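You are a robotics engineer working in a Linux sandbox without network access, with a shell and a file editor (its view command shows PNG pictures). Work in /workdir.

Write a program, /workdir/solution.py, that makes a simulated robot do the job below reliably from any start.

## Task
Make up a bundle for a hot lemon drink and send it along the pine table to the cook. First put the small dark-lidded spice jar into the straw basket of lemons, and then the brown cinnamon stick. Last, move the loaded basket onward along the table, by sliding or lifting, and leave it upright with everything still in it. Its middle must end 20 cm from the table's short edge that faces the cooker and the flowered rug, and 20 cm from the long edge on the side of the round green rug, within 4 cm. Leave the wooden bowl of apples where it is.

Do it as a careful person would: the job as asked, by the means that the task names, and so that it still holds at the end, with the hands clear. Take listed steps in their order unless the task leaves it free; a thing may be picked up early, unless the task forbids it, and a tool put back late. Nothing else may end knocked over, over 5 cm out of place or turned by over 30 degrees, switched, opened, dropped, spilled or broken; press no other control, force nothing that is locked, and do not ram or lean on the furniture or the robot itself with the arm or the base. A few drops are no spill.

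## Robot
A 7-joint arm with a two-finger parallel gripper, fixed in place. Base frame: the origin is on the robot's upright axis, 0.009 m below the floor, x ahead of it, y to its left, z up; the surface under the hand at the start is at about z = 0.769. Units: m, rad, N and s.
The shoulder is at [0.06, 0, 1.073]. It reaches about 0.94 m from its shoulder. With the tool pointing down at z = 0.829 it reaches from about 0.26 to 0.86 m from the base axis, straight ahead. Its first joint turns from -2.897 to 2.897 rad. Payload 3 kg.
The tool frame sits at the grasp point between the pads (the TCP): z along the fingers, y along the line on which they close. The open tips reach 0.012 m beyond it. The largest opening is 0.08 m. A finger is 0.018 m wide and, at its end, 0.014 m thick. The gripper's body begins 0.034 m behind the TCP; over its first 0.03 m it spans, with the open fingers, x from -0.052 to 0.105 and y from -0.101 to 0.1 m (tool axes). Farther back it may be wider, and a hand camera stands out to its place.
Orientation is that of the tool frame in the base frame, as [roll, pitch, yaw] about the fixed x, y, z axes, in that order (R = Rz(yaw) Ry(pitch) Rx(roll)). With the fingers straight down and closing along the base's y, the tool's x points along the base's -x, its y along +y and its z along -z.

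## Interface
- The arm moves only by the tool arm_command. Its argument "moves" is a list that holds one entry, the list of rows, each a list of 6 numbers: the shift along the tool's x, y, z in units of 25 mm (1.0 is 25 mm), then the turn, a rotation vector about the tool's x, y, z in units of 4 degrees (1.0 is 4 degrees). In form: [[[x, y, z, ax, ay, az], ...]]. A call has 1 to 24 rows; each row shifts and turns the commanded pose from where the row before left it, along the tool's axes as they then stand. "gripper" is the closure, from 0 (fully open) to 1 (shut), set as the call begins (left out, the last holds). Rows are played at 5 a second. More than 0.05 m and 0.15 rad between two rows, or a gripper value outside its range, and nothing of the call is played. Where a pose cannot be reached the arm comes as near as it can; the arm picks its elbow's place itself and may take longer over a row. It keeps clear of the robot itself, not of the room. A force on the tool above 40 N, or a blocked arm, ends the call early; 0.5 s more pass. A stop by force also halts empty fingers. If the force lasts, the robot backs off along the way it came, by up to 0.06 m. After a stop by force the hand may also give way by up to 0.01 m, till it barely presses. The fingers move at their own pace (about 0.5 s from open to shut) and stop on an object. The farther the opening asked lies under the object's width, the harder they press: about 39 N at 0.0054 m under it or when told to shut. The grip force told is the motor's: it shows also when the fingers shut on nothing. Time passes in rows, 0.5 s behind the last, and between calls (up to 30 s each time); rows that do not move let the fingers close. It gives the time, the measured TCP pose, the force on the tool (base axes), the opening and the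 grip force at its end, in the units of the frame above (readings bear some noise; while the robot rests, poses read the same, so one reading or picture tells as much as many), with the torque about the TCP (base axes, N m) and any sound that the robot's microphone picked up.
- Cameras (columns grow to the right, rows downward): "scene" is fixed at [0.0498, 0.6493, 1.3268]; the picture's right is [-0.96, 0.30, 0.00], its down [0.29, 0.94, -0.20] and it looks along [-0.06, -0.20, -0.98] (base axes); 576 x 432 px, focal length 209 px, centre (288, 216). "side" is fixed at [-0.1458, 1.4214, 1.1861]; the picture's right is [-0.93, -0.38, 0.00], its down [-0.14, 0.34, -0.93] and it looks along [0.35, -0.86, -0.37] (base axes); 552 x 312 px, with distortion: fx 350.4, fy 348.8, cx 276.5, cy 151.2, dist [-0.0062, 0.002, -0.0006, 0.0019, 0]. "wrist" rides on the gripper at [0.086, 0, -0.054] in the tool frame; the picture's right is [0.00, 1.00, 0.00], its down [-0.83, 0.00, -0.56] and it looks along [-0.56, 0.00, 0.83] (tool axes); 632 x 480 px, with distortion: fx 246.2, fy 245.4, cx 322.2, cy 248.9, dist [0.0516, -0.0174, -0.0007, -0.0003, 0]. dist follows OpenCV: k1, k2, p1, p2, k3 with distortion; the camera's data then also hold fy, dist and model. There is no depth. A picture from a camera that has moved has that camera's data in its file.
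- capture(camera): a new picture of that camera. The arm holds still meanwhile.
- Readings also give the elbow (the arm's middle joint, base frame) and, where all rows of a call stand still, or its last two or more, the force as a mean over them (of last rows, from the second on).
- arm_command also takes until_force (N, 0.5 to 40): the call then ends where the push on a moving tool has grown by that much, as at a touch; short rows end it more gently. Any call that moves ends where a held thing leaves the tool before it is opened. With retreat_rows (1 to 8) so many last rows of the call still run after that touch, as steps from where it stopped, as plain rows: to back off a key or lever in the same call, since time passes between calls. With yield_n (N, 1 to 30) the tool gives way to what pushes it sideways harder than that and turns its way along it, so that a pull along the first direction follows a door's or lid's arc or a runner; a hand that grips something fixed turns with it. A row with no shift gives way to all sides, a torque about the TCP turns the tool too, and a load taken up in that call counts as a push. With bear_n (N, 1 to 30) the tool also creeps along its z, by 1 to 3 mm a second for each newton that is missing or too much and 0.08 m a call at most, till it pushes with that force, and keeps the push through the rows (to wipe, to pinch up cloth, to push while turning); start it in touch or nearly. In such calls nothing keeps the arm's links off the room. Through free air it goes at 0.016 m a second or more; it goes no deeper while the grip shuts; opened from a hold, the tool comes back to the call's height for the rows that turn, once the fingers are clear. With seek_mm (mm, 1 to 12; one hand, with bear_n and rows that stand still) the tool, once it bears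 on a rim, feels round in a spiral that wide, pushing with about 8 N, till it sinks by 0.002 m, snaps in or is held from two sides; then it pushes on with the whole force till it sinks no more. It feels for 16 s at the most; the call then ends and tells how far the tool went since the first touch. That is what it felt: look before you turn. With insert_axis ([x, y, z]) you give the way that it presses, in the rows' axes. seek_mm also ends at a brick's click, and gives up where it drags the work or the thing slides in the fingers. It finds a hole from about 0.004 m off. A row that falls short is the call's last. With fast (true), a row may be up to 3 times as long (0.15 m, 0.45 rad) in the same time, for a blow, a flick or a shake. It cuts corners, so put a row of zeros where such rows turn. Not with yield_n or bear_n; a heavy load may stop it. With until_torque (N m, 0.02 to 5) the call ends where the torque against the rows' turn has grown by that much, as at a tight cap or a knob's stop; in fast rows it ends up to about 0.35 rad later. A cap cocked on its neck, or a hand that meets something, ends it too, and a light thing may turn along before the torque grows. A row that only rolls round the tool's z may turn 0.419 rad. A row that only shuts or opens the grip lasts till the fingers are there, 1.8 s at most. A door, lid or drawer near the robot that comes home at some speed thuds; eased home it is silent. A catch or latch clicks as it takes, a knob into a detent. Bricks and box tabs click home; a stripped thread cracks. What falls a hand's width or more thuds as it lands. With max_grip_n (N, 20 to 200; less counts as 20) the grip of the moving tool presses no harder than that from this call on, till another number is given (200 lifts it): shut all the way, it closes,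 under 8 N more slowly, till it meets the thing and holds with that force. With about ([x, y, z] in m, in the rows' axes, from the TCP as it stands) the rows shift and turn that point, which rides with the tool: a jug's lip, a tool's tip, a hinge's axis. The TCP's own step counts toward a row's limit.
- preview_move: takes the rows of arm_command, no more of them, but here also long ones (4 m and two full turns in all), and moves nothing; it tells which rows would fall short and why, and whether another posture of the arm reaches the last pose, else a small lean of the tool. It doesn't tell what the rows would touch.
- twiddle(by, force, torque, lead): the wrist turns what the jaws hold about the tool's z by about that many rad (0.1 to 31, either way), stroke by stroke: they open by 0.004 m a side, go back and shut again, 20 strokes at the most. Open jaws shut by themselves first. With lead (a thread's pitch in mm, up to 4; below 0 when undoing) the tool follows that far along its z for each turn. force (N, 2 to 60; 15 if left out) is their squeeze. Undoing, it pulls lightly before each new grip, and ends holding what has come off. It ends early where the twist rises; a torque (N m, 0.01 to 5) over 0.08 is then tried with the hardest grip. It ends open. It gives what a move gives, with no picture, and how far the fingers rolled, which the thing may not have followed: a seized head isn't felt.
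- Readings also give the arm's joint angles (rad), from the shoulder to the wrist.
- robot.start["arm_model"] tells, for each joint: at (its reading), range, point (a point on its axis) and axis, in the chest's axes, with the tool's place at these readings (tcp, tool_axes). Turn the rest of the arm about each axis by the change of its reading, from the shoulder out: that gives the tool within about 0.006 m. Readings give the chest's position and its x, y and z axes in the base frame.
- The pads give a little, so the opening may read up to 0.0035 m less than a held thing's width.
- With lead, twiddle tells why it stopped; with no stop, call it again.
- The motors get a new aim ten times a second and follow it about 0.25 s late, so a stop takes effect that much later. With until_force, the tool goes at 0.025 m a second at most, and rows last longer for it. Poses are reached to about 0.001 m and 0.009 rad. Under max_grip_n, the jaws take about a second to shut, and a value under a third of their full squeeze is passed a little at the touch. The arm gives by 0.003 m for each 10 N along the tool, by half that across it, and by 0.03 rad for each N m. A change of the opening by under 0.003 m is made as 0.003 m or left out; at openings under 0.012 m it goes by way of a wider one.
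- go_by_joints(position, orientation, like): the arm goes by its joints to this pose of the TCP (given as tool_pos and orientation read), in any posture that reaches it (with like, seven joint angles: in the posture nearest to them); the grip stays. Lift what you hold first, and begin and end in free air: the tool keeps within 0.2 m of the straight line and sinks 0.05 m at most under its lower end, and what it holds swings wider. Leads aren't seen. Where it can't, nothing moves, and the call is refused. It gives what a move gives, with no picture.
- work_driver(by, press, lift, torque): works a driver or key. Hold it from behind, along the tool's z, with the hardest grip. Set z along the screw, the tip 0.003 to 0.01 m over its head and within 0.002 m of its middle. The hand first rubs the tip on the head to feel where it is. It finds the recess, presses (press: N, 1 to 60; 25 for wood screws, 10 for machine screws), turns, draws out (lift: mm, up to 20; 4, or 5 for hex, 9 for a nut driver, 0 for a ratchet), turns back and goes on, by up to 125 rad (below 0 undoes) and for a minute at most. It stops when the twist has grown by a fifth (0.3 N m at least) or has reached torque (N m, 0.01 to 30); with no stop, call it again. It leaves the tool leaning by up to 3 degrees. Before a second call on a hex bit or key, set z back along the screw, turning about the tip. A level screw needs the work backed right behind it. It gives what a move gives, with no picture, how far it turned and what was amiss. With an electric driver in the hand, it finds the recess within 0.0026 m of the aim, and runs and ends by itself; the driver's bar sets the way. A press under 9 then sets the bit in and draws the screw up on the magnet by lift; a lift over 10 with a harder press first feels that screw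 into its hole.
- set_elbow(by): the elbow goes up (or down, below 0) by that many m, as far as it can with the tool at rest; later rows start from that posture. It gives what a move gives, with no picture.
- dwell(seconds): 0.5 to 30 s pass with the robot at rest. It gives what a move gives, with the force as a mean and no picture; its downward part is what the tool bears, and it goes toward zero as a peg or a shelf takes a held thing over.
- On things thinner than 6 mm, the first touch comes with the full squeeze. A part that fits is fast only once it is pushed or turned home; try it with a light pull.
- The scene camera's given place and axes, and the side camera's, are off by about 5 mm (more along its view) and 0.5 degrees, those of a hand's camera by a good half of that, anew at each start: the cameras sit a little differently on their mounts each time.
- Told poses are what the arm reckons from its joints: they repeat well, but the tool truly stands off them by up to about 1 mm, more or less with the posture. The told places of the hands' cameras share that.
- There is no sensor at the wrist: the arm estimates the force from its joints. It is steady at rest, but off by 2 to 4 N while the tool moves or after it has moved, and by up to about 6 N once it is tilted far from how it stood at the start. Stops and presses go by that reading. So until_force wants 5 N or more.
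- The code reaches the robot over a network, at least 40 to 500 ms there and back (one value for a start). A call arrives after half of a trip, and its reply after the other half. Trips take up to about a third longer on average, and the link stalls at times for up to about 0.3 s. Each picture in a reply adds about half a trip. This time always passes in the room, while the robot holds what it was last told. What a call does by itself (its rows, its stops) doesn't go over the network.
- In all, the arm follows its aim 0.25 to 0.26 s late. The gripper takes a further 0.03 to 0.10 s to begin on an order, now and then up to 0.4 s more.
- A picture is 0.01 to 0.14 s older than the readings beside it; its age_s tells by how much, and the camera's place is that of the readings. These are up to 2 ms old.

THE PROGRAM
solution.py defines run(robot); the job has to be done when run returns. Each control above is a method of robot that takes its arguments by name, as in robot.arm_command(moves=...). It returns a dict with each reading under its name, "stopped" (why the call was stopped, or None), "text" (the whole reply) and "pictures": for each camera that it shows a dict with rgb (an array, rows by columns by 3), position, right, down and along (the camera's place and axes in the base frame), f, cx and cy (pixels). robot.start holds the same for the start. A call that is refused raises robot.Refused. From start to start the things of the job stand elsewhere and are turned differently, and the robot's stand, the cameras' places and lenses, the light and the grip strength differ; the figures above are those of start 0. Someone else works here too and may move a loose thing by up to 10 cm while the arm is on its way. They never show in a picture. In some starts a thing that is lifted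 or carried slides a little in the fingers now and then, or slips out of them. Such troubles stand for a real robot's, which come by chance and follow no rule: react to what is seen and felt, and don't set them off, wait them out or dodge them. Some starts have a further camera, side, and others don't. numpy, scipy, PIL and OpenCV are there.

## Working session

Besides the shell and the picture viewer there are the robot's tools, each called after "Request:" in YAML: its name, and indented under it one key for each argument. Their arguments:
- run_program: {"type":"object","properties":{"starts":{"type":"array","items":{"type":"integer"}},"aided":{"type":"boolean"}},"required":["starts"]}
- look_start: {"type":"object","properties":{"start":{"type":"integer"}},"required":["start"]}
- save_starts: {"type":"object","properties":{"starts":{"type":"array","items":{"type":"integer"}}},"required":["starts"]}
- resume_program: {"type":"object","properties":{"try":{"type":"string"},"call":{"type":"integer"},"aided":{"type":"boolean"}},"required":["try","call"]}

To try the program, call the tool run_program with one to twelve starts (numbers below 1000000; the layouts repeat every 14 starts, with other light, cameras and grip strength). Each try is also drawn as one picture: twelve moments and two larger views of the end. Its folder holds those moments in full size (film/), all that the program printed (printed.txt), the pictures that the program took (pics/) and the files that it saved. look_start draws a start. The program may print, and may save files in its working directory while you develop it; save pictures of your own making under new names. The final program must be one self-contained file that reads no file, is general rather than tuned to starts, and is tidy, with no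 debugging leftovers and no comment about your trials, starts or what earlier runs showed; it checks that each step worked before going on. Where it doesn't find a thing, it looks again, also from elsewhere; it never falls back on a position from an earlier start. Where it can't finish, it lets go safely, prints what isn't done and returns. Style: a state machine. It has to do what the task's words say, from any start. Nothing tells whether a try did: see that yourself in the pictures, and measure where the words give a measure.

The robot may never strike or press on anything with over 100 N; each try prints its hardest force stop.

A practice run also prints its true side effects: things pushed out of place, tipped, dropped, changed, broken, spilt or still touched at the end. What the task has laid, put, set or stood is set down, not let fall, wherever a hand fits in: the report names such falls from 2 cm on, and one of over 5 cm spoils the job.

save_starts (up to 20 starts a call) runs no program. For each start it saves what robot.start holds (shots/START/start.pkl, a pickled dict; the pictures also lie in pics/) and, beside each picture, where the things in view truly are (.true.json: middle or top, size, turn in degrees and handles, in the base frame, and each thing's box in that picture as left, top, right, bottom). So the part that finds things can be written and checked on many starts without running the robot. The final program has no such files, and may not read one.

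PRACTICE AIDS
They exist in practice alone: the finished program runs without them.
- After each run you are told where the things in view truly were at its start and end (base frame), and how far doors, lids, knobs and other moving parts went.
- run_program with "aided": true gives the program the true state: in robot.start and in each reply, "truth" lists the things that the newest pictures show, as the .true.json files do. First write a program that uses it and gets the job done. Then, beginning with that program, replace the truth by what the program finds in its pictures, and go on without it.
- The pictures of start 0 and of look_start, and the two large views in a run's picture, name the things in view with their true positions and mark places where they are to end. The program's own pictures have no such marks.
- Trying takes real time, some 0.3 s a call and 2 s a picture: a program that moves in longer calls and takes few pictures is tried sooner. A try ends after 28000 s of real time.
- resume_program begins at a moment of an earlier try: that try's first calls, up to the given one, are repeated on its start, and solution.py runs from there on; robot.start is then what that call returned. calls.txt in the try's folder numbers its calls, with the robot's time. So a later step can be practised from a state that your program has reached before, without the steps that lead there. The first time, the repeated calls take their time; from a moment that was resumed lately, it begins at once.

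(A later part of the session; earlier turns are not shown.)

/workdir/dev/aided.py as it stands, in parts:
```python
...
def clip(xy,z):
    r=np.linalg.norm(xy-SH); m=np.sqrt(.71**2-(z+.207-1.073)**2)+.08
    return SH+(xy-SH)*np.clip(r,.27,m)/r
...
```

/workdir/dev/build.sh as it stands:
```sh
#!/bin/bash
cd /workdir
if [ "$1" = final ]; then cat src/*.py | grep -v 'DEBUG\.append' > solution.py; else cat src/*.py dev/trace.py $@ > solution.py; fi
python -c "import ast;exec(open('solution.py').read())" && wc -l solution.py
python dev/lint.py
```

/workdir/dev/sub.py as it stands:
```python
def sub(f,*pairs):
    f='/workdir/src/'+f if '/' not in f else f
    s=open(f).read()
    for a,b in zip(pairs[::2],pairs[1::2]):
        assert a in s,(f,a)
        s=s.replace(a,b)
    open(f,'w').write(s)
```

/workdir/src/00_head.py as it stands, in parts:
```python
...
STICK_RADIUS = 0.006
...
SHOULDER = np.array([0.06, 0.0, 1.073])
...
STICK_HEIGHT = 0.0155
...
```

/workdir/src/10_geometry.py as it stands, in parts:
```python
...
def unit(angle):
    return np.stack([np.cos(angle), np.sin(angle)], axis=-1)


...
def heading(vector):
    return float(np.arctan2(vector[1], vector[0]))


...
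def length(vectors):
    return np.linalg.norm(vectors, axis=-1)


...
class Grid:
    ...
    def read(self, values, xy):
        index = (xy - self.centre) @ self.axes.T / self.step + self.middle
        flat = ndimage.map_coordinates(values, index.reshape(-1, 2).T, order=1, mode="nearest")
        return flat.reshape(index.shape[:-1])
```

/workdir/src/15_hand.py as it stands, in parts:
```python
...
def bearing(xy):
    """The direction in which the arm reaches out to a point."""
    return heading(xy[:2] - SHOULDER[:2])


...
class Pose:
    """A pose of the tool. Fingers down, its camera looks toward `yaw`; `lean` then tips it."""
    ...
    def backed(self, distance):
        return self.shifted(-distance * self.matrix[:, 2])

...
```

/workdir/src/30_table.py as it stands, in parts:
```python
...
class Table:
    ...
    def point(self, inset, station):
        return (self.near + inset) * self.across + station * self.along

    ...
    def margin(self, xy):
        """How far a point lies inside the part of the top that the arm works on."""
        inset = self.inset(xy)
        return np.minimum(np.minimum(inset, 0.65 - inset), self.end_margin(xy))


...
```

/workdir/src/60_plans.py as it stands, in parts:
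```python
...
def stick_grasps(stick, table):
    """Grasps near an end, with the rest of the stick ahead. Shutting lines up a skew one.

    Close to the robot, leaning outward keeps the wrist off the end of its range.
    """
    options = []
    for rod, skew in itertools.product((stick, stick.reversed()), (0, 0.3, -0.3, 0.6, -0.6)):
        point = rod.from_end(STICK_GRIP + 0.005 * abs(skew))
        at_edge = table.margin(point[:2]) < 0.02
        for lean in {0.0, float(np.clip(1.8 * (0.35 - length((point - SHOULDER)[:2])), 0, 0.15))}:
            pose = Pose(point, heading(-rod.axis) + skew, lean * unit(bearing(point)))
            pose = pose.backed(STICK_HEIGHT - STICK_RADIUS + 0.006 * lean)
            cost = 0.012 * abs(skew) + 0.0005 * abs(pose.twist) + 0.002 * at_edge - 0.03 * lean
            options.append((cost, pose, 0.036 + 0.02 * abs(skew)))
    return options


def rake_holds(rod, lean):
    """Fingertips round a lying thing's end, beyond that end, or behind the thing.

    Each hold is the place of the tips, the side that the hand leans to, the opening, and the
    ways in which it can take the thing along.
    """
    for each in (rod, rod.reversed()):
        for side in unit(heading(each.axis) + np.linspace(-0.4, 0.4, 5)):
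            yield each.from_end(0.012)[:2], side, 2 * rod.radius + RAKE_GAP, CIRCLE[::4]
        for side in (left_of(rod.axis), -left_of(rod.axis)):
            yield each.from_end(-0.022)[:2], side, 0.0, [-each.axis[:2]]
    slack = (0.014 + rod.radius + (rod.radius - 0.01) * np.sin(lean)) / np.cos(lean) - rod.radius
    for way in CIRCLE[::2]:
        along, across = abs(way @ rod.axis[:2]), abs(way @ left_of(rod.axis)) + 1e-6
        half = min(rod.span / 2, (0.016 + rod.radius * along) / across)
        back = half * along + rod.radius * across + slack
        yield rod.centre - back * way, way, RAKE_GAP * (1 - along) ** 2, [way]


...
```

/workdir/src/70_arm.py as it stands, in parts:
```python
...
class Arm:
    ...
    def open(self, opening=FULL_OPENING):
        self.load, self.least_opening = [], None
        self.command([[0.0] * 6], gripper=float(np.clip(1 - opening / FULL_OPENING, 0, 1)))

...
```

Request:
run_program:
  starts: [148,162,176,157,158,159,160,161,163,170]
  aided: true

```text
start 148: the program ran to its end; ended at 223 s after 141 calls; force stops 0; side effects: none; picture: runs/025_start148/film.png
truly, at the start (base frame, m): cloves jar middle [0.351, -0.285, 0.802], turned -174.0 degrees; straw basket middle [0.463, -0.58, 0.784], turned -45.0 degrees; cinnamon quill middle [0.206, -0.243, 0.766], turned -36.0 degrees; pine table top [0.397, -0.275, 0.76], turned -45.0 degrees; lemon middle [0.432, -0.524, 0.789], turned 174.0 degrees; lemon middle [0.401, -0.592, 0.79], turned -114.0 degrees; red apple middle [0.591, -0.402, 0.828], turned -135.0 degrees; lemon middle [0.505, -0.534, 0.79], turned 102.0 degrees; red apple middle [0.622, -0.316, 0.826], turned 95.0 degrees; teak fruit bowl middle [0.626, -0.367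, 0.804], turned -45.0 degrees; lemon middle [0.454, -0.643, 0.792], turned -42.0 degrees; lemon middle [0.519, -0.606, 0.79], turned 30.0 degrees; red apple middle [0.671, -0.388, 0.826], turned -25.0 degrees
truly, at the end (base frame, m): cloves jar middle [0.72, -0.023, 0.807], turned 169.0 degrees; straw basket middle [0.712, -0.022, 0.784], turned -52.0 degrees; cinnamon quill middle [0.662, -0.039, 0.77], turned 139.0 degrees; pine table top [0.397, -0.275, 0.76], turned -45.0 degrees; lemon middle [0.689, 0.037, 0.789], turned 167.0 degrees; lemon middle [0.649, -0.005, 0.79], turned -158.0 degrees; lemon middle [0.761, 0.017, 0.79], turned 94.0 degrees; lemon middle [0.702, -0.085, 0.792], turned -37.0 degrees; lemon middle [0.766, -0.055, 0.79], turned 23.0 degrees; red apple middle [0.622, -0.316, 0.826], turned 95.0 degrees; teak fruit bowl middle [0.626, -0.367, 0.804], turned -45.0 degrees; red apple middle [0.671, -0.388, 0.826], turned -25.0 degrees
The jar and the stick are in the basket, which stands 1.3 cm from the cook's place.

start 162: the program ran to its end; ended at 211 s after 153 calls; force stops 0; side effects: none; picture: runs/025_start162/film.png
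truly, at the start (base frame, m): cloves jar middle [0.351, -0.285, 0.802], turned -174.0 degrees; straw basket middle [0.463, -0.58, 0.784], turned -45.0 degrees; cinnamon quill middle [0.206, -0.243, 0.766], turned -36.0 degrees; pine table top [0.397, -0.275, 0.76], turned -45.0 degrees; lemon middle [0.401, -0.592, 0.79], turned -114.0 degrees; lemon middle [0.432, -0.524, 0.789], turned 174.0 degrees; lemon middle [0.454, -0.643, 0.792], turned -42.0 degrees; lemon middle [0.505, -0.534, 0.79], turned 102.0 degrees; lemon middle [0.519, -0.606, 0.79], turned 30.0 degrees; red apple middle [0.591, -0.402, 0.828], turned -135.0 degrees
truly, at the end (base frame, m): cloves jar middle [0.697, -0.009, 0.807], turned -164.0 degrees; straw basket middle [0.692, -0.002, 0.784], turned -38.0 degrees; cinnamon quill middle [0.655, 0.031, 0.77], turned 82.0 degrees; pine table top [0.397, -0.275, 0.76], turned -45.0 degrees; lemon middle [0.675, 0.066, 0.789], turned 145.0 degrees; lemon middle [0.731, 0.05, 0.79], turned 112.0 degrees; lemon middle [0.635, -0.03, 0.79], turned -95.0 degrees; lemon middle [0.752, -0.019, 0.79], turned 37.0 degrees; lemon middle [0.693, -0.064, 0.792], turned -35.0 degrees; red apple middle [0.622, -0.316, 0.826], turned 95.0 degrees; teak fruit bowl middle [0.626, -0.367, 0.804], turned -45.0 degrees; red apple middle [0.671, -0.388, 0.826], turned -25.0 degrees
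The jar and the stick are in the basket, which stands 1.2 cm from the cook's place.

start 176: the program ran to its end; ended at 273 s after 158 calls; force stops 0; side effects: none; picture: runs/025_start176/film.png
truly, at the start (base frame, m): cloves jar middle [0.351, -0.285, 0.802], turned -174.0 degrees; straw basket middle [0.463, -0.58, 0.784], turned -45.0 degrees; cinnamon quill middle [0.206, -0.243, 0.766], turned -36.0 degrees; pine table top [0.397, -0.275, 0.76], turned -45.0 degrees
truly, at the end (base frame, m): cloves jar middle [0.72, -0.022, 0.807], turned 169.0 degrees; straw basket middle [0.709, -0.023, 0.784], turned -52.0 degrees; cinnamon quill middle [0.661, -0.041, 0.77], turned 139.0 degrees; pine table top [0.397, -0.275, 0.76], turned -45.0 degrees; lemon middle [0.686, 0.037, 0.789], turned 167.0 degrees; lemon middle [0.645, -0.006, 0.79], turned -156.0 degrees; lemon middle [0.758, 0.017, 0.79], turned 95.0 degrees; lemon middle [0.699, -0.086, 0.792], turned -40.0 degrees; lemon middle [0.763, -0.056, 0.79], turned 23.0 degrees; red apple middle [0.622, -0.316, 0.826], turned 95.0 degrees; teak fruit bowl middle [0.626, -0.367, 0.804], turned -45.0 degrees; red apple middle [0.671, -0.388, 0.826], turned -25.0 degrees
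STOW_STICK: the thing slipped out of the fingers.
The jar and the stick are in the basket, which stands 1.2 cm from the cook's place.

start 157: the program ran to its end; ended at 206 s after 139 calls; force stops 0; side effects: none; picture: runs/025_start157/film.png
truly, at the start (base frame, m): cloves jar middle [0.58, 0.233, 0.799], turned 18.0 degrees; straw basket middle [0.566, 0.552, 0.781], turned 47.0 degrees; cinnamon quill middle [0.135, 0.406, 0.762], turned 147.0 degrees; pine table top [0.265, 0.473, 0.756], turned 47.0 degrees
truly, at the end (base frame, m): cloves jar middle [-0.027, 0.758, 0.803], turned 46.0 degrees; straw basket middle [-0.017, 0.759, 0.781], turned 52.0 degrees; cinnamon quill middle [0.023, 0.723, 0.766], turned 64.0 degrees; pine table top [0.265, 0.473, 0.756], turned 47.0 degrees; lemon middle [-0.069, 0.721, 0.786], turned -89.0 degrees; lemon middle [-0.069, 0.795, 0.787], turned -160.0 degrees; lemon middle [-0.006, 0.695, 0.787], turned -38.0 degrees; lemon middle [-0.001, 0.82, 0.786], turned 127.0 degrees; lemon middle [0.046, 0.774, 0.788], turned 78.0 degrees; red apple middle [0.296, 0.699, 0.823], turned -173.0 degrees; teak fruit bowl middle [0.346, 0.706, 0.8], turned 47.0 degrees; red apple middle [0.365, 0.752, 0.823], turned 67.0 degrees
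The jar and the stick are in the basket, which stands 0.8 cm from the cook's place.

start 158: the program ran to its end; ended at 217 s after 141 calls; force stops 0; side effects: none; picture: runs/025_start158/film.png
truly, at the start (base frame, m): cloves jar middle [0.205, 0.317, 0.798], turned 121.0 degrees; straw basket middle [0.573, 0.487, 0.782], turned 44.0 degrees; cinnamon quill middle [0.241, 0.371, 0.762], turned -114.0 degrees; pine table top [0.268, 0.425, 0.756], turned 44.0 degrees
truly, at the end (base frame, m): cloves jar middle [-0.009, 0.721, 0.803], turned 99.0 degrees; straw basket middle [-0.001, 0.73, 0.782], turned 45.0 degrees; cinnamon quill middle [0.051, 0.752, 0.767], turned -40.0 degrees; pine table top [0.268, 0.425, 0.756], turned 44.0 degrees; lemon middle [-0.062, 0.698, 0.787], turned -96.0 degrees; lemon middle [0.012, 0.665, 0.788], turned -24.0 degrees; lemon middle [-0.052, 0.776, 0.789], turned -168.0 degrees; lemon middle [0.067, 0.71, 0.79], turned 32.0 degrees; lemon middle [0.011, 0.798, 0.788], turned 131.0 degrees; red apple middle [0.312, 0.649, 0.822], turned -176.0 degrees; teak fruit bowl middle [0.363, 0.653, 0.8], turned 44.0 degrees; red apple middle [0.384, 0.698, 0.822], turned 64.0 degrees
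The jar and the stick are in the basket, which stands 0.4 cm from the cook's place.

start 159: the program ran to its end; ended at 204 s after 139 calls; force stops 0; side effects: none; picture: runs/025_start159/film.png
truly, at the start (base frame, m): cloves jar middle [0.616, -0.104, 0.795], turned -22.0 degrees; straw basket middle [0.814, 0.095, 0.779], turned 7.0 degrees; cinnamon quill middle [0.555, 0.291, 0.759], turned 100.0 degrees; pine table top [0.533, 0.23, 0.752], turned 7.0 degrees; red apple middle [0.704, 0.382, 0.819], turned 147.0 degrees; red apple middle [0.753, 0.305, 0.821], turned -83.0 degrees; teak fruit bowl middle [0.747, 0.354, 0.796], turned 7.0 degrees
truly, at the end (base frame, m): cloves jar middle [0.512, 0.645, 0.8], turned -4.0 degrees; straw basket middle [0.508, 0.634, 0.779], turned 7.0 degrees; cinnamon quill middle [0.509, 0.579, 0.764], turned -165.0 degrees; pine table top [0.533, 0.23, 0.752], turned 7.0 degrees; lemon middle [0.44, 0.646, 0.784], turned -133.0 degrees; lemon middle [0.466, 0.58, 0.785], turned -81.0 degrees; lemon middle [0.496, 0.701, 0.786], turned 154.0 degrees; lemon middle [0.56, 0.593, 0.787], turned 24.0 degrees; lemon middle [0.567, 0.666, 0.785], turned 83.0 degrees; red apple middle [0.704, 0.382, 0.819], turned 147.0 degrees; teak fruit bowl middle [0.747, 0.354, 0.796], turned 7.0 degrees; red apple middle [0.791, 0.377, 0.819], turned 27.0 degrees
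The jar and the stick are in the basket, which stands 0.3 cm from the cook's place.

start 160: the program ran to its end; ended at 299 s after 169 calls; force stops 0; side effects: none; picture: runs/025_start160/film.png
truly, at the start (base frame, m): cloves jar middle [0.45, -0.196, 0.811], turned 50.0 degrees; straw basket middle [0.727, -0.003, 0.794], turned -1.0 degrees; cinnamon quill middle [0.461, 0.016, 0.775], turned 130.0 degrees; pine table top [0.467, 0.167, 0.768], turned -1.0 degrees; lemon middle [0.665, 0.016, 0.799], turned -142.0 degrees; red apple middle [0.695, 0.213, 0.837], turned -91.0 degrees; red apple middle [0.656, 0.296, 0.835], turned 139.0 degrees; lemon middle [0.725, 0.061, 0.8], turned 146.0 degrees; lemon middle [0.691, -0.056, 0.8], turned -70.0 degrees; teak fruit bowl middle [0.695, 0.263, 0.813], turned -1.0 degrees; red apple middle [0.742, 0.28, 0.835], turned 19.0 degrees; lemon middle [0.767, -0.055, 0.801], turned 2.0 degrees; lemon middle [0.788, 0.018, 0.799], turned 74.0 degrees
truly, at the end (base frame, m): cloves jar middle [0.507, 0.566, 0.816], turned 73.0 degrees; straw basket middle [0.502, 0.572, 0.794], turned -3.0 degrees; cinnamon quill middle [0.45, 0.576, 0.779], turned 111.0 degrees; pine table top [0.467, 0.167, 0.768], turned -1.0 degrees; lemon middle [0.446, 0.618, 0.799], turned 176.0 degrees; lemon middle [0.468, 0.516, 0.8], turned -59.0 degrees; lemon middle [0.502, 0.637, 0.8], turned 145.0 degrees; lemon middle [0.537, 0.518, 0.801], turned 0.0 degrees; lemon middle [0.561, 0.591, 0.799], turned 72.0 degrees; red apple middle [0.656, 0.296, 0.835], turned 139.0 degrees; teak fruit bowl middle [0.695, 0.263, 0.813], turned -1.0 degrees; red apple middle [0.742, 0.28, 0.835], turned 19.0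 degrees
The jar and the stick are in the basket, which stands 0.1 cm from the cook's place.

start 161: the program ran to its end; ended at 250 s after 156 calls; force stops 0; side effects: none; picture: runs/025_start161/film.png
truly, at the start (base frame, m): cloves jar middle [0.549, 0.289, 0.799], turned -146.0 degrees; straw basket middle [0.57, 0.535, 0.783], turned 45.0 degrees; cinnamon quill middle [0.163, 0.583, 0.762], turned 120.0 degrees; pine table top [0.266, 0.47, 0.756], turned 45.0 degrees; lemon middle [0.583, 0.469, 0.789], turned -24.0 degrees; lemon middle [0.51, 0.503, 0.788], turned -96.0 degrees
truly, at the end (base frame, m): cloves jar middle [0.0, 0.785, 0.804], turned -137.0 degrees; straw basket middle [0.001, 0.775, 0.783], turned 37.0 degrees; cinnamon quill middle [0.024, 0.721, 0.767], turned -138.0 degrees; pine table top [0.266, 0.47, 0.756], turned 45.0 degrees; lemon middle [-0.063, 0.751, 0.788], turned -104.0 degrees; lemon middle [-0.017, 0.706, 0.789], turned -63.0 degrees; lemon middle [-0.041, 0.827, 0.789], turned -176.0 degrees; lemon middle [0.068, 0.764, 0.791], turned 51.0 degrees; lemon middle [0.037, 0.831, 0.788], turned 112.0 degrees; red apple middle [0.308, 0.695, 0.823], turned -175.0 degrees; teak fruit bowl middle [0.358, 0.699, 0.8], turned 45.0 degrees; red apple middle [0.38, 0.744, 0.823], turned 65.0 degrees
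The jar and the stick are in the basket, which stands 0.1 cm from the cook's place.

start 163: the program ran to its end; ended at 209 s after 158 calls; force stops 0; side effects: none; picture: runs/025_start163/film.png
truly, at the start (base frame, m): cloves jar middle [0.495, 0.041, 0.809], turned -53.0 degrees; straw basket middle [0.724, -0.013, 0.793], turned 3.0 degrees; cinnamon quill middle [0.38, 0.343, 0.773], turned -81.0 degrees; pine table top [0.455, 0.144, 0.766], turned 3.0 degrees; red apple middle [0.637, 0.283, 0.833], turned 143.0 degrees; red apple middle [0.68, 0.202, 0.835], turned -87.0 degrees; lemon middle [0.658, 0.004, 0.798], turned -138.0 degrees; teak fruit bowl middle [0.677, 0.252, 0.81], turned 3.0 degrees
truly, at the end (base frame, m): cloves jar middle [0.469, 0.543, 0.814], turned -55.0 degrees; straw basket middle [0.458, 0.547, 0.793], turned 7.0 degrees; cinnamon quill middle [0.406, 0.532, 0.777], turned 19.0 degrees; pine table top [0.455, 0.144, 0.766], turned 3.0 degrees; lemon middle [0.39, 0.571, 0.798], turned -148.0 degrees; lemon middle [0.447, 0.614, 0.799], turned 154.0 degrees; lemon middle [0.437, 0.484, 0.799], turned -49.0 degrees; lemon middle [0.506, 0.5, 0.801], turned 10.0 degrees; lemon middle [0.517, 0.579, 0.798], turned 82.0 degrees; red apple middle [0.637, 0.283, 0.833], turned 143.0 degrees; teak fruit bowl middle [0.677, 0.252, 0.81], turned 3.0 degrees; red apple middle [0.723, 0.271, 0.833], turned 23.0 degrees
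STOW_STICK: the thing slipped out of the fingers.
The jar and the stick are in the basket, which stands 0.9 cm from the cook's place.

start 170: the program ran to its end; ended at 253 s after 188 calls; force stops 0; side effects: none; picture: runs/025_start170/film.png
truly, at the start (base frame, m): cloves jar middle [0.419, 0.454, 0.809], turned -102.0 degrees; straw basket middle [0.576, 0.577, 0.792], turned 49.0 degrees; cinnamon quill middle [0.369, 0.324, 0.772], turned -15.0 degrees; pine table top [0.278, 0.489, 0.766], turned 49.0 degrees; lemon middle [0.521, 0.542, 0.796], turned -92.0 degrees; red apple middle [0.39, 0.692, 0.835], turned -41.0 degrees; lemon middle [0.526, 0.617, 0.798], turned -164.0 degrees; red apple middle [0.302, 0.717, 0.833], turned -171.0 degrees; lemon middle [0.593, 0.515, 0.797], turned -20.0 degrees; teak fruit bowl middle [0.352, 0.725, 0.81], turned 49.0 degrees; red apple middle [0.37, 0.771, 0.833], turned 69.0 degrees; lemon middle [0.642, 0.574, 0.799], turned 52.0 degrees; lemon middle [0.599, 0.637, 0.797], turned 124.0 degrees
truly, at the end (base frame, m): cloves jar middle [0.0, 0.778, 0.813], turned -107.0 degrees; straw basket middle [-0.005, 0.775, 0.792], turned 57.0 degrees; cinnamon quill middle [-0.034, 0.727, 0.777], turned -7.0 degrees; pine table top [0.278, 0.489, 0.766], turned 49.0 degrees; lemon middle [-0.07, 0.751, 0.796], turned -122.0 degrees; lemon middle [-0.06, 0.809, 0.798], turned -157.0 degrees; lemon middle [0.024, 0.717, 0.797], turned -4.0 degrees; lemon middle [0.009, 0.838, 0.797], turned 131.0 degrees; lemon middle [0.06, 0.78, 0.799], turned 60.0 degrees; red apple middle [0.302, 0.717, 0.833], turned -171.0 degrees; teak fruit bowl middle [0.352, 0.725, 0.81], turned 49.0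 degrees; red apple middle [0.37, 0.771, 0.833], turned 69.0 degrees
The jar and the stick are in the basket, which stands 0.8 cm from the cook's place.
```

```bash
cd /workdir && python dev/sum.py 025 | cut -c1-200; for s in 148 162 176; do awk '/STATE TAKE_STICK/{f=1} /STATE TAKE_STOCK/{f=0} f' runs/025_start$s/out.txt | grep "until_force\|max_grip\|left the" | cut -c1-175; echo; done
```

```text
025_start148 SG.R.R.jJ>.kK>.B. dz [-1.0, -0.5] goal(1,-10) basket(15,-7) turn -7 bowl(0,0) clov foot 4 t0 cinn foot 4 t0 down ['0.0006', '0.0039']
025_start157 SG.R.R.jJ>.kK>.B. dz [-3.0, -3.0] goal(-5,-7) basket(-12,-8) turn 5 bowl(0,0) clov foot 5 t0 cinn foot 5 t0 down ['0.0002', '0.0029']
025_start158 SG.R.jJ>.kKkK>.B. dz [-5.0, -3.0] goal(-8,-2) basket(-11,-3) turn 1 bowl(0,0) clov foot 4 t0 cinn foot 4 t0 down ['-0.0008', '0.0062']
025_start159 SG.R.R.jJ>.kK>.B. dz [-1.0, -1.5] goal(-2,-2) basket(-5,-5) turn 0 bowl(0,0) clov foot 5 t0 cinn foot 5 t0 down ['0.0006', '0.0046']
025_start160 SG.R.R.jJ>.kK>.B.B.B. dz [-1.0, 0.0] goal(-1,-6) basket(-1,-3) turn -2 bowl(0,0) clov foot 5 t0 cinn foot 5 t0 down ['-0.0005', '0.0029']
025_start161 SG.R.R.jJ>.kK>.B.B. dz [-3.0, -1.5] goal(0,-7) basket(-1,-6) turn -8 bowl(0,0) clov foot 5 t0 cinn foot 5 t0 down ['0.0002', '0.0044']
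025_start162 SG.R.R.jJjJ>.kK>.B. dz [-3.0, -3.5] goal(-2,-8) basket(-13,-7) turn 7 bowl(0,0) clov foot 4 t0 cinn foot 4 t0 down ['-0.0003', '0.0045']
025_start163 SG.R.jJ>.kKkK>!.kK>.B. dz [-1.0, -0.5] goal(4,-6) basket(-5,-7) turn 4 bowl(0,0) clov foot 5 t0 cinn foot 5 t90 down ['-0.0007', '0.0031']
025_start170 SG.R.R.jJjJ>.kK>.B.B.B. dz [-3.0, -2.5] goal(-4,-1) basket(1,-8) turn 8 bowl(0,0) clov foot 5 t0 cinn foot 5 t0 down ['0.0009', '0.0033']
025_start176 SG.R.R.jJ>.kK>!.kK>.B. dz [-1.0, -2.0] goal(1,-10) basket(13,-10) turn -7 bowl(0,0) clov foot 4 t0 cinn foot 2 t135 down ['-0.0004', '0.0051']
      #95 7 {'until_force': 7} Pose([ 0.2213 -0.2216  0.7766] y-126 tw-117 l8) F [-0.6, 0.4, -0.9] q [ 0.2  3.  -0.2  0.2] o 0.0363 0.0 stopped in row 7: the force on the tool
      #97 3 {'until_force': 7} Pose([ 0.2217 -0.2209  0.7765] y-126 tw-118 l8) F [0.2, 0.1, 1.3] q [ 0.2  3.  -0.2  0.2] o 0.036 0.0 stopped in row 3: the force on the tool ch
      #99 2 {'gripper': 1.0, 'max_grip_n': 20} Pose([ 0.2217 -0.2209  0.7765] y-126 tw-118 l8) F [0.3, -0.5, -0.8] q [ 0.2  3.  -0.2  0.2] o 0.0099 20.5  
      #104 17 {'until_force': 7} Pose([ 0.3981 -0.6268  0.7867] y56 tw73 l0) F [-0.3, -0.3, -1.0] q [ 0.3  1.5 -0.3  0.8] o 0.0096 19.1  
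      #105 7 {'until_force': 7} Pose([ 0.399  -0.6277  0.7844] y56 tw73 l0) F [1.0, 0.5, 0.4] q [ 0.3  1.5 -0.3  0.8] o 0.0096 18.6 stopped in row 5: the force on the tool cha
      #107 7 {'until_force': 7} Pose([ 0.3986 -0.6278  0.7839] y56 tw73 l0) F [0.0, 1.0, 0.6] q [ 0.3  1.5 -0.3  0.8] o 0.0096 18.9 stopped in row 6: the force on the tool cha

      #107 7 {'until_force': 7} Pose([ 0.2216 -0.2206  0.7765] y-125 tw-116 l8) F [-0.4, -0.2, 0.7] q [ 0.2  3.  -0.2  0.2] o 0.0364 0.0 stopped in row 7: the force on the too
      #109 4 {'until_force': 7} Pose([ 0.2216 -0.2204  0.7766] y-125 tw-116 l8) F [-0.1, -0.2, 0.5] q [ 0.2  3.  -0.2  0.2] o 0.0364 0.0 stopped in row 4: the force on the too
      #111 2 {'gripper': 1.0, 'max_grip_n': 20} Pose([ 0.2216 -0.2204  0.7766] y-126 tw-117 l8) F [-0.5, -0.7, 0.3] q [ 0.2  3.  -0.2  0.2] o 0.0101 16.7  
      #116 17 {'until_force': 7} Pose([ 0.4033 -0.5346  0.7829] y-16 tw-3 l0) F [-0.1, 0.2, 1.3] q [ 0.2  1.8 -0.3  0.6] o 0.0101 18.2  
      #117 6 {'until_force': 7} Pose([ 0.4033 -0.535   0.7814] y-16 tw-3 l0) F [0.2, 0.6, 0.4] q [ 0.2  1.9 -0.3  0.6] o 0.0098 17.9 stopped in row 4: the force on the tool ch
      #119 8 {'until_force': 7} Pose([ 0.4037 -0.5359  0.7815] y-16 tw-3 l0) F [-2.2, 0.3, 2.9] q [ 0.2  1.8 -0.3  0.6] o 0.0098 18.2 stopped in row 6: the force on the tool c

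      #95 7 {'until_force': 7} Pose([ 0.2221 -0.2197  0.7767] y-126 tw-118 l8) F [-0.8, 0.2, 2.0] q [ 0.2  3.  -0.2  0.2] o 0.0365 0.1 stopped in row 7: the force on the tool 
      #97 3 {'until_force': 7} Pose([ 0.2229 -0.2203  0.7767] y-126 tw-118 l8) F [-0.5, 0.1, 1.5] q [ 0.2  3.  -0.2  0.2] o 0.0363 0.7 stopped in row 3: the force on the tool 
      #99 2 {'gripper': 1.0, 'max_grip_n': 20} Pose([ 0.223  -0.2204  0.7767] y-126 tw-118 l8) F [-0.5, 0.2, 1.4] q [ 0.2  3.  -0.2  0.2] o 0.0107 16.7  
      #100 12  Pose([ 0.271  -0.2695  0.918 ] y-126 tw-119 l8) F [-1.4, 1.0, -0.3] q [0.2 2.8 0.1 0.8] o 0.0 18.1 stopped in row 12: the held thing left the tool; the commande
      #115 6 {'until_force': 7} Pose([ 0.2461 -0.2568  0.7739] y38 tw47 l3) F [-1.6, 0.5, 1.1] q [-0.1  2.9  0.1  0.1] o 0.0359 0.0  
      #117 2 {'gripper': 1.0, 'max_grip_n': 20} Pose([ 0.2461 -0.2569  0.7739] y38 tw47 l3) F [-1.6, 0.5, 1.1] q [-0.1  2.9  0.1  0.1] o 0.0111 16.2  
      #121 17 {'until_force': 7} Pose([ 0.398  -0.6273  0.7852] y56 tw73 l0) F [-0.8, 1.0, 2.8] q [-0.1  1.5  0.1  0.8] o 0.0109 16.2  
      #122 7 {'until_force': 7} Pose([ 0.3987 -0.6281  0.7832] y56 tw73 l1) F [-0.8, 1.0, 3.6] q [-0.1  1.5  0.1  0.8] o 0.0109 15.8 stopped in row 5: the force on the tool ch
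      #124 7 {'until_force': 7} Pose([ 0.3993 -0.6284  0.7836] y56 tw72 l1) F [-1.4, 0.0, 3.4] q [-0.1  1.5  0.1  0.8] o 0.0109 16.2 stopped in row 5: the force on the tool ch
```

View /workdir/runs/025_start170/film.png

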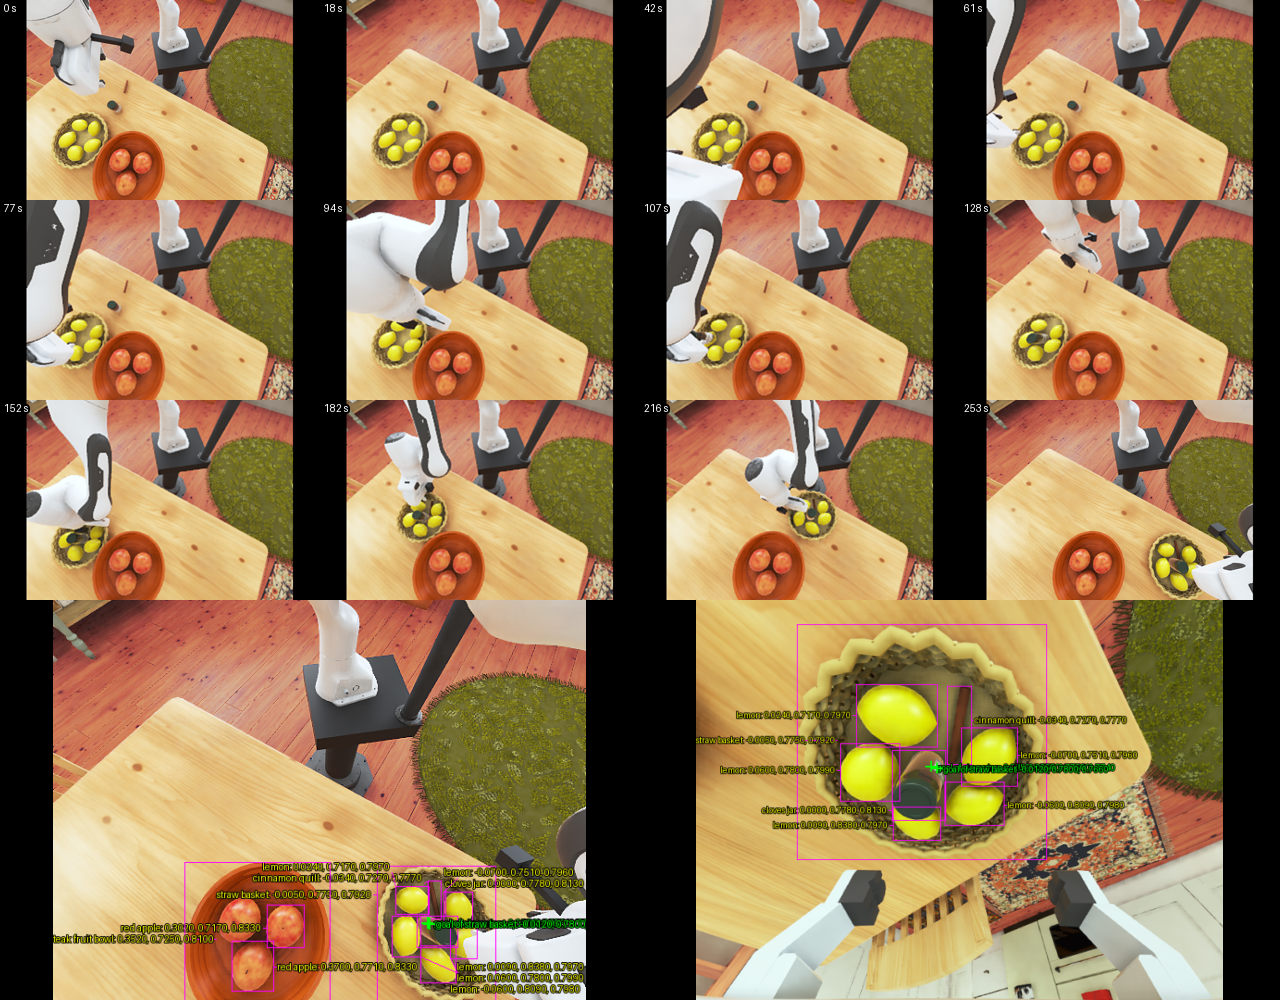

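```bash
cd /workdir/dev && python - <<'E'
from sub import sub
s=open('/workdir/src/60_plans.py').read()
old=s[s.index('        at_edge = table.margin'):s.index('def rake_holds')]
sub('60_plans.py',old,'''        cramp = float(np.clip(0.35 - length((point - SHOULDER)[:2]), 0, 0.09))
        cost = 0.012 * abs(skew) + 0.002 * (table.margin(point[:2]) < 0.02) + 0.08 * cramp
        for lean in {0.0, 1.2 * cramp}:
            pose = Pose(point, heading(-rod.axis) + skew, lean * unit(bearing(point)))
            options.append((cost + 0.0005 * abs(pose.twist) - 0.03 * lean,
                            pose.backed(STICK_HEIGHT - STICK_RADIUS), 0.036 + 0.02 * abs(skew)))
    return options


''')
E
cd ..; dev/build.sh
```

```text
1797 solution.py
undefined set() set()
unused set()
```

Request:
run_program:
  starts: [176,190,204,164,165,166,167,168,169,171]
  aided: true

```text
start 176: the program ran to its end; ended at 248 s after 152 calls; force stops 0; side effects: none; picture: runs/026_start176/film.png
truly, at the start (base frame, m): cloves jar middle [0.351, -0.285, 0.802], turned -174.0 degrees; straw basket middle [0.463, -0.58, 0.784], turned -45.0 degrees; cinnamon quill middle [0.206, -0.243, 0.766], turned -36.0 degrees; pine table top [0.397, -0.275, 0.76], turned -45.0 degrees
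truly, at the end (base frame, m): cloves jar middle [0.719, -0.019, 0.807], turned 175.0 degrees; straw basket middle [0.71, -0.021, 0.784], turned -52.0 degrees; cinnamon quill middle [0.663, -0.041, 0.77], turned -36.0 degrees; pine table top [0.397, -0.275, 0.76], turned -45.0 degrees; lemon middle [0.688, 0.039, 0.789], turned 167.0 degrees; lemon middle [0.647, -0.003, 0.79], turned -157.0 degrees; lemon middle [0.76, 0.019, 0.79], turned 94.0 degrees; lemon middle [0.703, -0.084, 0.792], turned -40.0 degrees; lemon middle [0.765, -0.054, 0.79], turned 23.0 degrees; red apple middle [0.622, -0.316, 0.826], turned 95.0 degrees; teak fruit bowl middle [0.626, -0.367, 0.804], turned -45.0 degrees; red apple middle [0.671, -0.388, 0.826], turned -25.0 degrees
The jar and the stick are in the basket, which stands 1.3 cm from the cook's place.

start 190: the program ran to its end; ended at 188 s after 140 calls; force stops 0; side effects: none; picture: runs/026_start190/film.png
truly, at the start (base frame, m): cloves jar middle [0.351, -0.285, 0.802], turned -174.0 degrees; straw basket middle [0.463, -0.58, 0.784], turned -45.0 degrees; cinnamon quill middle [0.206, -0.243, 0.766], turned -36.0 degrees; pine table top [0.397, -0.275, 0.76], turned -45.0 degrees; lemon middle [0.432, -0.524, 0.789], turned 174.0 degrees; lemon middle [0.401, -0.592, 0.79], turned -114.0 degrees; lemon middle [0.505, -0.534, 0.79], turned 102.0 degrees; red apple middle [0.591, -0.402, 0.828], turned -135.0 degrees; lemon middle [0.454, -0.643, 0.792], turned -42.0 degrees; lemon middle [0.519, -0.606, 0.79], turned 30.0 degrees; red apple middle [0.622, -0.316, 0.826], turned 95.0 degrees; teak fruit bowl middle [0.626, -0.367, 0.804], turned -45.0 degrees; red apple middle [0.671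, -0.388, 0.826], turned -25.0 degrees
truly, at the end (base frame, m): cloves jar middle [0.694, -0.012, 0.807], turned -178.0 degrees; straw basket middle [0.689, -0.001, 0.784], turned -38.0 degrees; cinnamon quill middle [0.657, 0.032, 0.77], turned -107.0 degrees; pine table top [0.397, -0.275, 0.76], turned -45.0 degrees; lemon middle [0.674, 0.067, 0.789], turned 142.0 degrees; lemon middle [0.729, 0.051, 0.79], turned 110.0 degrees; lemon middle [0.631, -0.021, 0.79], turned -107.0 degrees; lemon middle [0.75, -0.018, 0.79], turned 37.0 degrees; lemon middle [0.69, -0.064, 0.792], turned -35.0 degrees; red apple middle [0.622, -0.316, 0.826], turned 95.0 degrees; teak fruit bowl middle [0.626, -0.367, 0.804], turned -45.0 degrees; red apple middle [0.671, -0.388, 0.826], turned -25.0 degrees
The jar and the stick are in the basket, which stands 1.3 cm from the cook's place.

start 204: the program ran to its end; ended at 254 s after 172 calls; force stops 0; side effects: none; picture: runs/026_start204/film.png
truly, at the start (base frame, m): cloves jar middle [0.351, -0.285, 0.802], turned -174.0 degrees; straw basket middle [0.462, -0.58, 0.784], turned -45.0 degrees; cinnamon quill middle [0.206, -0.243, 0.766], turned -36.0 degrees; pine table top [0.397, -0.276, 0.76], turned -45.0 degrees; lemon middle [0.401, -0.592, 0.79], turned -114.0 degrees; lemon middle [0.432, -0.524, 0.789], turned 174.0 degrees
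truly, at the end (base frame, m): cloves jar middle [0.697, -0.028, 0.807], turned 164.0 degrees; straw basket middle [0.696, -0.019, 0.784], turned -56.0 degrees; cinnamon quill middle [0.671, 0.023, 0.77], turned -121.0 degrees; pine table top [0.397, -0.276, 0.76], turned -45.0 degrees; lemon middle [0.701, 0.05, 0.789], turned 128.0 degrees; lemon middle [0.75, 0.018, 0.79], turned 93.0 degrees; lemon middle [0.634, -0.024, 0.79], turned -115.0 degrees; lemon middle [0.677, -0.078, 0.792], turned -52.0 degrees; lemon middle [0.748, -0.054, 0.79], turned 20.0 degrees; red apple middle [0.622, -0.317, 0.826], turned 95.0 degrees; teak fruit bowl middle [0.626, -0.367, 0.804], turned -45.0 degrees; red apple middle [0.671, -0.388, 0.826], turned -25.0 degrees
The jar and the stick are in the basket, which stands 1.3 cm from the cook's place.

start 164: the program ran to its end; ended at 215 s after 138 calls; force stops 0; side effects: none; picture: runs/026_start164/film.png
truly, at the start (base frame, m): cloves jar middle [0.24, 0.449, 0.808], turned -21.0 degrees; straw basket middle [0.612, 0.462, 0.792], turned 38.0 degrees; cinnamon quill middle [0.225, 0.38, 0.771], turned -144.0 degrees; pine table top [0.302, 0.432, 0.766], turned 38.0 degrees; lemon middle [0.55, 0.437, 0.797], turned -103.0 degrees; lemon middle [0.617, 0.397, 0.798], turned -31.0 degrees; lemon middle [0.569, 0.512, 0.798], turned -175.0 degrees; lemon middle [0.677, 0.446, 0.8], turned 41.0 degrees
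truly, at the end (base frame, m): cloves jar middle [0.066, 0.778, 0.813], turned -49.0 degrees; straw basket middle [0.068, 0.77, 0.792], turned 37.0 degrees; cinnamon quill middle [0.091, 0.715, 0.776], turned -143.0 degrees; pine table top [0.302, 0.432, 0.766], turned 38.0 degrees; lemon middle [0.004, 0.747, 0.797], turned -104.0 degrees; lemon middle [0.048, 0.703, 0.798], turned -65.0 degrees; lemon middle [0.026, 0.821, 0.798], turned -176.0 degrees; lemon middle [0.133, 0.756, 0.8], turned 45.0 degrees; lemon middle [0.103, 0.825, 0.798], turned 112.0 degrees; red apple middle [0.368, 0.651, 0.833], turned 178.0 degrees; teak fruit bowl middle [0.419, 0.649, 0.81], turned 38.0 degrees; red apple middle [0.445, 0.691, 0.833], turned 58.0 degrees
The jar and the stick are in the basket, which stands 0.2 cm from the cook's place.

start 165: the program ran to its end; ended at 205 s after 150 calls; force stops 0; side effects: none; picture: runs/026_start165/film.png
truly, at the start (base frame, m): cloves jar middle [0.618, 0.285, 0.803], turned -69.0 degrees; straw basket middle [0.579, 0.548, 0.786], turned 48.0 degrees; cinnamon quill middle [0.323, 0.311, 0.767], turned -44.0 degrees; pine table top [0.28, 0.463, 0.76], turned 48.0 degrees; lemon middle [0.524, 0.513, 0.791], turned -93.0 degrees; lemon middle [0.596, 0.485, 0.792], turned -21.0 degrees; lemon middle [0.529, 0.589, 0.792], turned -165.0 degrees; lemon middle [0.645, 0.543, 0.794], turned 51.0 degrees; red apple middle [0.394, 0.665, 0.829], turned -42.0 degrees; lemon middle [0.603, 0.608, 0.792], turned 123.0 degrees; red apple middle [0.307, 0.691, 0.827], turned -172.0 degrees; teak fruit bowl middle [0.357, 0.698, 0.805], turned 48.0 degrees
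truly, at the end (base frame, m): cloves jar middle [-0.001, 0.746, 0.808], turned -43.0 degrees; straw basket middle [-0.008, 0.745, 0.786], turned 53.0 degrees; cinnamon quill middle [-0.04, 0.701, 0.771], turned -10.0 degrees; lemon middle [-0.074, 0.724, 0.791], turned -121.0 degrees; lemon middle [-0.061, 0.783, 0.792], turned -160.0 degrees; lemon middle [0.018, 0.686, 0.792], turned -6.0 degrees; lemon middle [0.057, 0.746, 0.794], turned 56.0 degrees; lemon middle [0.01, 0.807, 0.792], turned 128.0 degrees; red apple middle [0.307, 0.691, 0.827], turned -172.0 degrees; teak fruit bowl middle [0.357, 0.698, 0.805], turned 48.0 degrees; red apple middle [0.375, 0.744, 0.827], turned 68.0 degrees
The jar and the stick are in the basket, which stands 0.6 cm from the cook's place.

start 166: the program ran to its end; ended at 218 s after 138 calls; force stops 0; side effects: none; picture: runs/026_start166/film.png
truly, at the start (base frame, m): cloves jar middle [0.461, -0.083, 0.808], turned -23.0 degrees; straw basket middle [0.745, 0.065, 0.791], turned 6.0 degrees; cinnamon quill middle [0.488, 0.159, 0.772], turned 130.0 degrees; pine table top [0.466, 0.203, 0.766], turned 6.0 degrees; red apple middle [0.639, 0.354, 0.832], turned 146.0 degrees; red apple middle [0.687, 0.276, 0.834], turned -84.0 degrees; teak fruit bowl middle [0.681, 0.325, 0.81], turned 6.0 degrees; lemon middle [0.681, 0.076, 0.796], turned -135.0 degrees; red apple middle [0.726, 0.347, 0.832], turned 26.0 degrees; lemon middle [0.735, 0.127, 0.797], turned 153.0 degrees; lemon middle [0.715, 0.009, 0.796], turned -63.0 degrees
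truly, at the end (base frame, m): cloves jar middle [0.454, 0.617, 0.813], turned -4.0 degrees; straw basket middle [0.448, 0.607, 0.791], turned 8.0 degrees; cinnamon quill middle [0.44, 0.555, 0.777], turned -164.0 degrees; pine table top [0.466, 0.203, 0.766], turned 6.0 degrees; lemon middle [0.385, 0.617, 0.796], turned -133.0 degrees; lemon middle [0.4, 0.559, 0.796], turned -98.0 degrees; lemon middle [0.438, 0.669, 0.797], turned 155.0 degrees; lemon middle [0.499, 0.566, 0.798], turned 22.0 degrees; lemon middle [0.504, 0.637, 0.796], turned 83.0 degrees; red apple middle [0.639, 0.354, 0.832], turned 146.0 degrees; teak fruit bowl middle [0.681, 0.325, 0.81], turned 6.0 degrees; red apple middle [0.726, 0.347, 0.832], turned 26.0 degrees
The jar and the stick are in the basket, which stands 0.3 cm from the cook's place.

start 167: the program ran to its end; ended at 380 s after 244 calls; force stops 0; side effects: none; picture: runs/026_start167/film.png
truly, at the start (base frame, m): cloves jar middle [0.226, 0.445, 0.811], turned 48.0 degrees; straw basket middle [0.62, 0.519, 0.794], turned 45.0 degrees; cinnamon quill middle [0.479, 0.375, 0.775], turned 129.0 degrees; pine table top [0.315, 0.454, 0.769], turned 45.0 degrees; red apple middle [0.357, 0.679, 0.836], turned -175.0 degrees; red apple middle [0.443, 0.648, 0.838], turned -45.0 degrees
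truly, at the end (base frame, m): cloves jar middle [0.073, 0.763, 0.816], turned 49.0 degrees; straw basket middle [0.066, 0.757, 0.794], turned 64.0 degrees; cinnamon quill middle [0.041, 0.713, 0.78], turned -175.0 degrees; pine table top [0.315, 0.454, 0.769], turned 45.0 degrees; lemon middle [0.001, 0.726, 0.799], turned -117.0 degrees; lemon middle [0.008, 0.785, 0.8], turned -149.0 degrees; lemon middle [0.103, 0.707, 0.799], turned 6.0 degrees; lemon middle [0.073, 0.82, 0.799], turned 138.0 degrees; lemon middle [0.129, 0.77, 0.801], turned 67.0 degrees; red apple middle [0.357, 0.679, 0.836], turned -175.0 degrees; teak fruit bowl middle [0.408, 0.683, 0.813], turned 45.0 degrees; red apple middle [0.429, 0.728, 0.836], turned 65.0 degrees
STOW_STICK: the thing slipped out of the fingers.
The jar and the stick are in the basket, which stands 1.1 cm from the cook's place.

start 168: the program ran to its end; ended at 220 s after 139 calls; force stops 0; side effects: none; picture: runs/026_start168/film.png
truly, at the start (base frame, m): cloves jar middle [0.349, 0.284, 0.812], turned 106.0 degrees; straw basket middle [0.554, 0.556, 0.796], turned 45.0 degrees; cinnamon quill middle [0.038, 0.572, 0.775], turned -116.0 degrees; pine table top [0.25, 0.489, 0.769], turned 45.0 degrees; red apple middle [0.29, 0.714, 0.836], turned -175.0 degrees
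truly, at the end (base frame, m): cloves jar middle [-0.024, 0.791, 0.817], turned 110.0 degrees; straw basket middle [-0.016, 0.79, 0.796], turned 45.0 degrees; cinnamon quill middle [0.02, 0.746, 0.78], turned -125.0 degrees; pine table top [0.25, 0.489, 0.769], turned 45.0 degrees; lemon middle [-0.075, 0.758, 0.801], turned -96.0 degrees; lemon middle [-0.017, 0.721, 0.801], turned -48.0 degrees; lemon middle [-0.065, 0.835, 0.802], turned -168.0 degrees; lemon middle [0.051, 0.789, 0.803], turned 59.0 degrees; lemon middle [0.012, 0.85, 0.801], turned 120.0 degrees; red apple middle [0.29, 0.714, 0.836], turned -175.0 degrees; teak fruit bowl middle [0.341, 0.719, 0.813], turned 45.0 degrees; red apple middle [0.361, 0.764, 0.836], turned 65.0 degrees
The jar and the stick are in the basket, which stands 0.2 cm from the cook's place.

start 169: the program ran to its end; ended at 208 s after 151 calls; force stops 0; side effects: none; picture: runs/026_start169/film.png
truly, at the start (base frame, m): cloves jar middle [0.409, 0.405, 0.797], turned 40.0 degrees; straw basket middle [0.596, 0.534, 0.781], turned 45.0 degrees; cinnamon quill middle [0.164, 0.495, 0.761], turned 131.0 degrees; pine table top [0.292, 0.47, 0.755], turned 45.0 degrees
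truly, at the end (base frame, m): cloves jar middle [0.031, 0.795, 0.802], turned 35.0 degrees; straw basket middle [0.031, 0.784, 0.781], turned 38.0 degrees; cinnamon quill middle [0.049, 0.733, 0.766], turned -133.0 degrees; pine table top [0.292, 0.47, 0.755], turned 45.0 degrees; lemon middle [-0.03, 0.76, 0.786], turned -103.0 degrees; lemon middle [0.015, 0.714, 0.786], turned -68.0 degrees; lemon middle [-0.011, 0.833, 0.787], turned -175.0 degrees; lemon middle [0.096, 0.774, 0.788], turned 52.0 degrees; lemon middle [0.065, 0.839, 0.786], turned 113.0 degrees; red apple middle [0.334, 0.695, 0.822], turned -175.0 degrees; teak fruit bowl middle [0.385, 0.699, 0.799], turned 45.0 degrees; red apple middle [0.406, 0.744, 0.822], turned 65.0 degrees
The jar and the stick are in the basket, which stands 1.2 cm from the cook's place.

start 171: the program ran to its end; ended at 234 s after 159 calls; force stops 0; side effects: none; picture: runs/026_start171/film.png
truly, at the start (base frame, m): cloves jar middle [0.58, 0.233, 0.799], turned 18.0 degrees; straw basket middle [0.566, 0.552, 0.781], turned 47.0 degrees; cinnamon quill middle [0.135, 0.406, 0.762], turned 147.0 degrees; pine table top [0.265, 0.473, 0.756], turned 47.0 degrees
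truly, at the end (base frame, m): cloves jar middle [-0.008, 0.751, 0.803], turned 45.0 degrees; straw basket middle [-0.015, 0.75, 0.781], turned 52.0 degrees; cinnamon quill middle [-0.043, 0.704, 0.766], turned -9.0 degrees; pine table top [0.265, 0.473, 0.756], turned 47.0 degrees; lemon middle [-0.078, 0.727, 0.786], turned -123.0 degrees; lemon middle [-0.067, 0.786, 0.787], turned -161.0 degrees; lemon middle [0.014, 0.694, 0.787], turned 2.0 degrees; lemon middle [0.048, 0.75, 0.788], turned 54.0 degrees; lemon middle [0.003, 0.81, 0.786], turned 127.0 degrees; red apple middle [0.296, 0.699, 0.823], turned -173.0 degrees; teak fruit bowl middle [0.346, 0.706, 0.8], turned 47.0 degrees; red apple middle [0.365, 0.752, 0.823], turned 67.0 degrees; red apple middle [0.383, 0.672, 0.825], turned -43.0 degrees
The jar and the stick are in the basket, which stands 1.1 cm from the cook's place.
```

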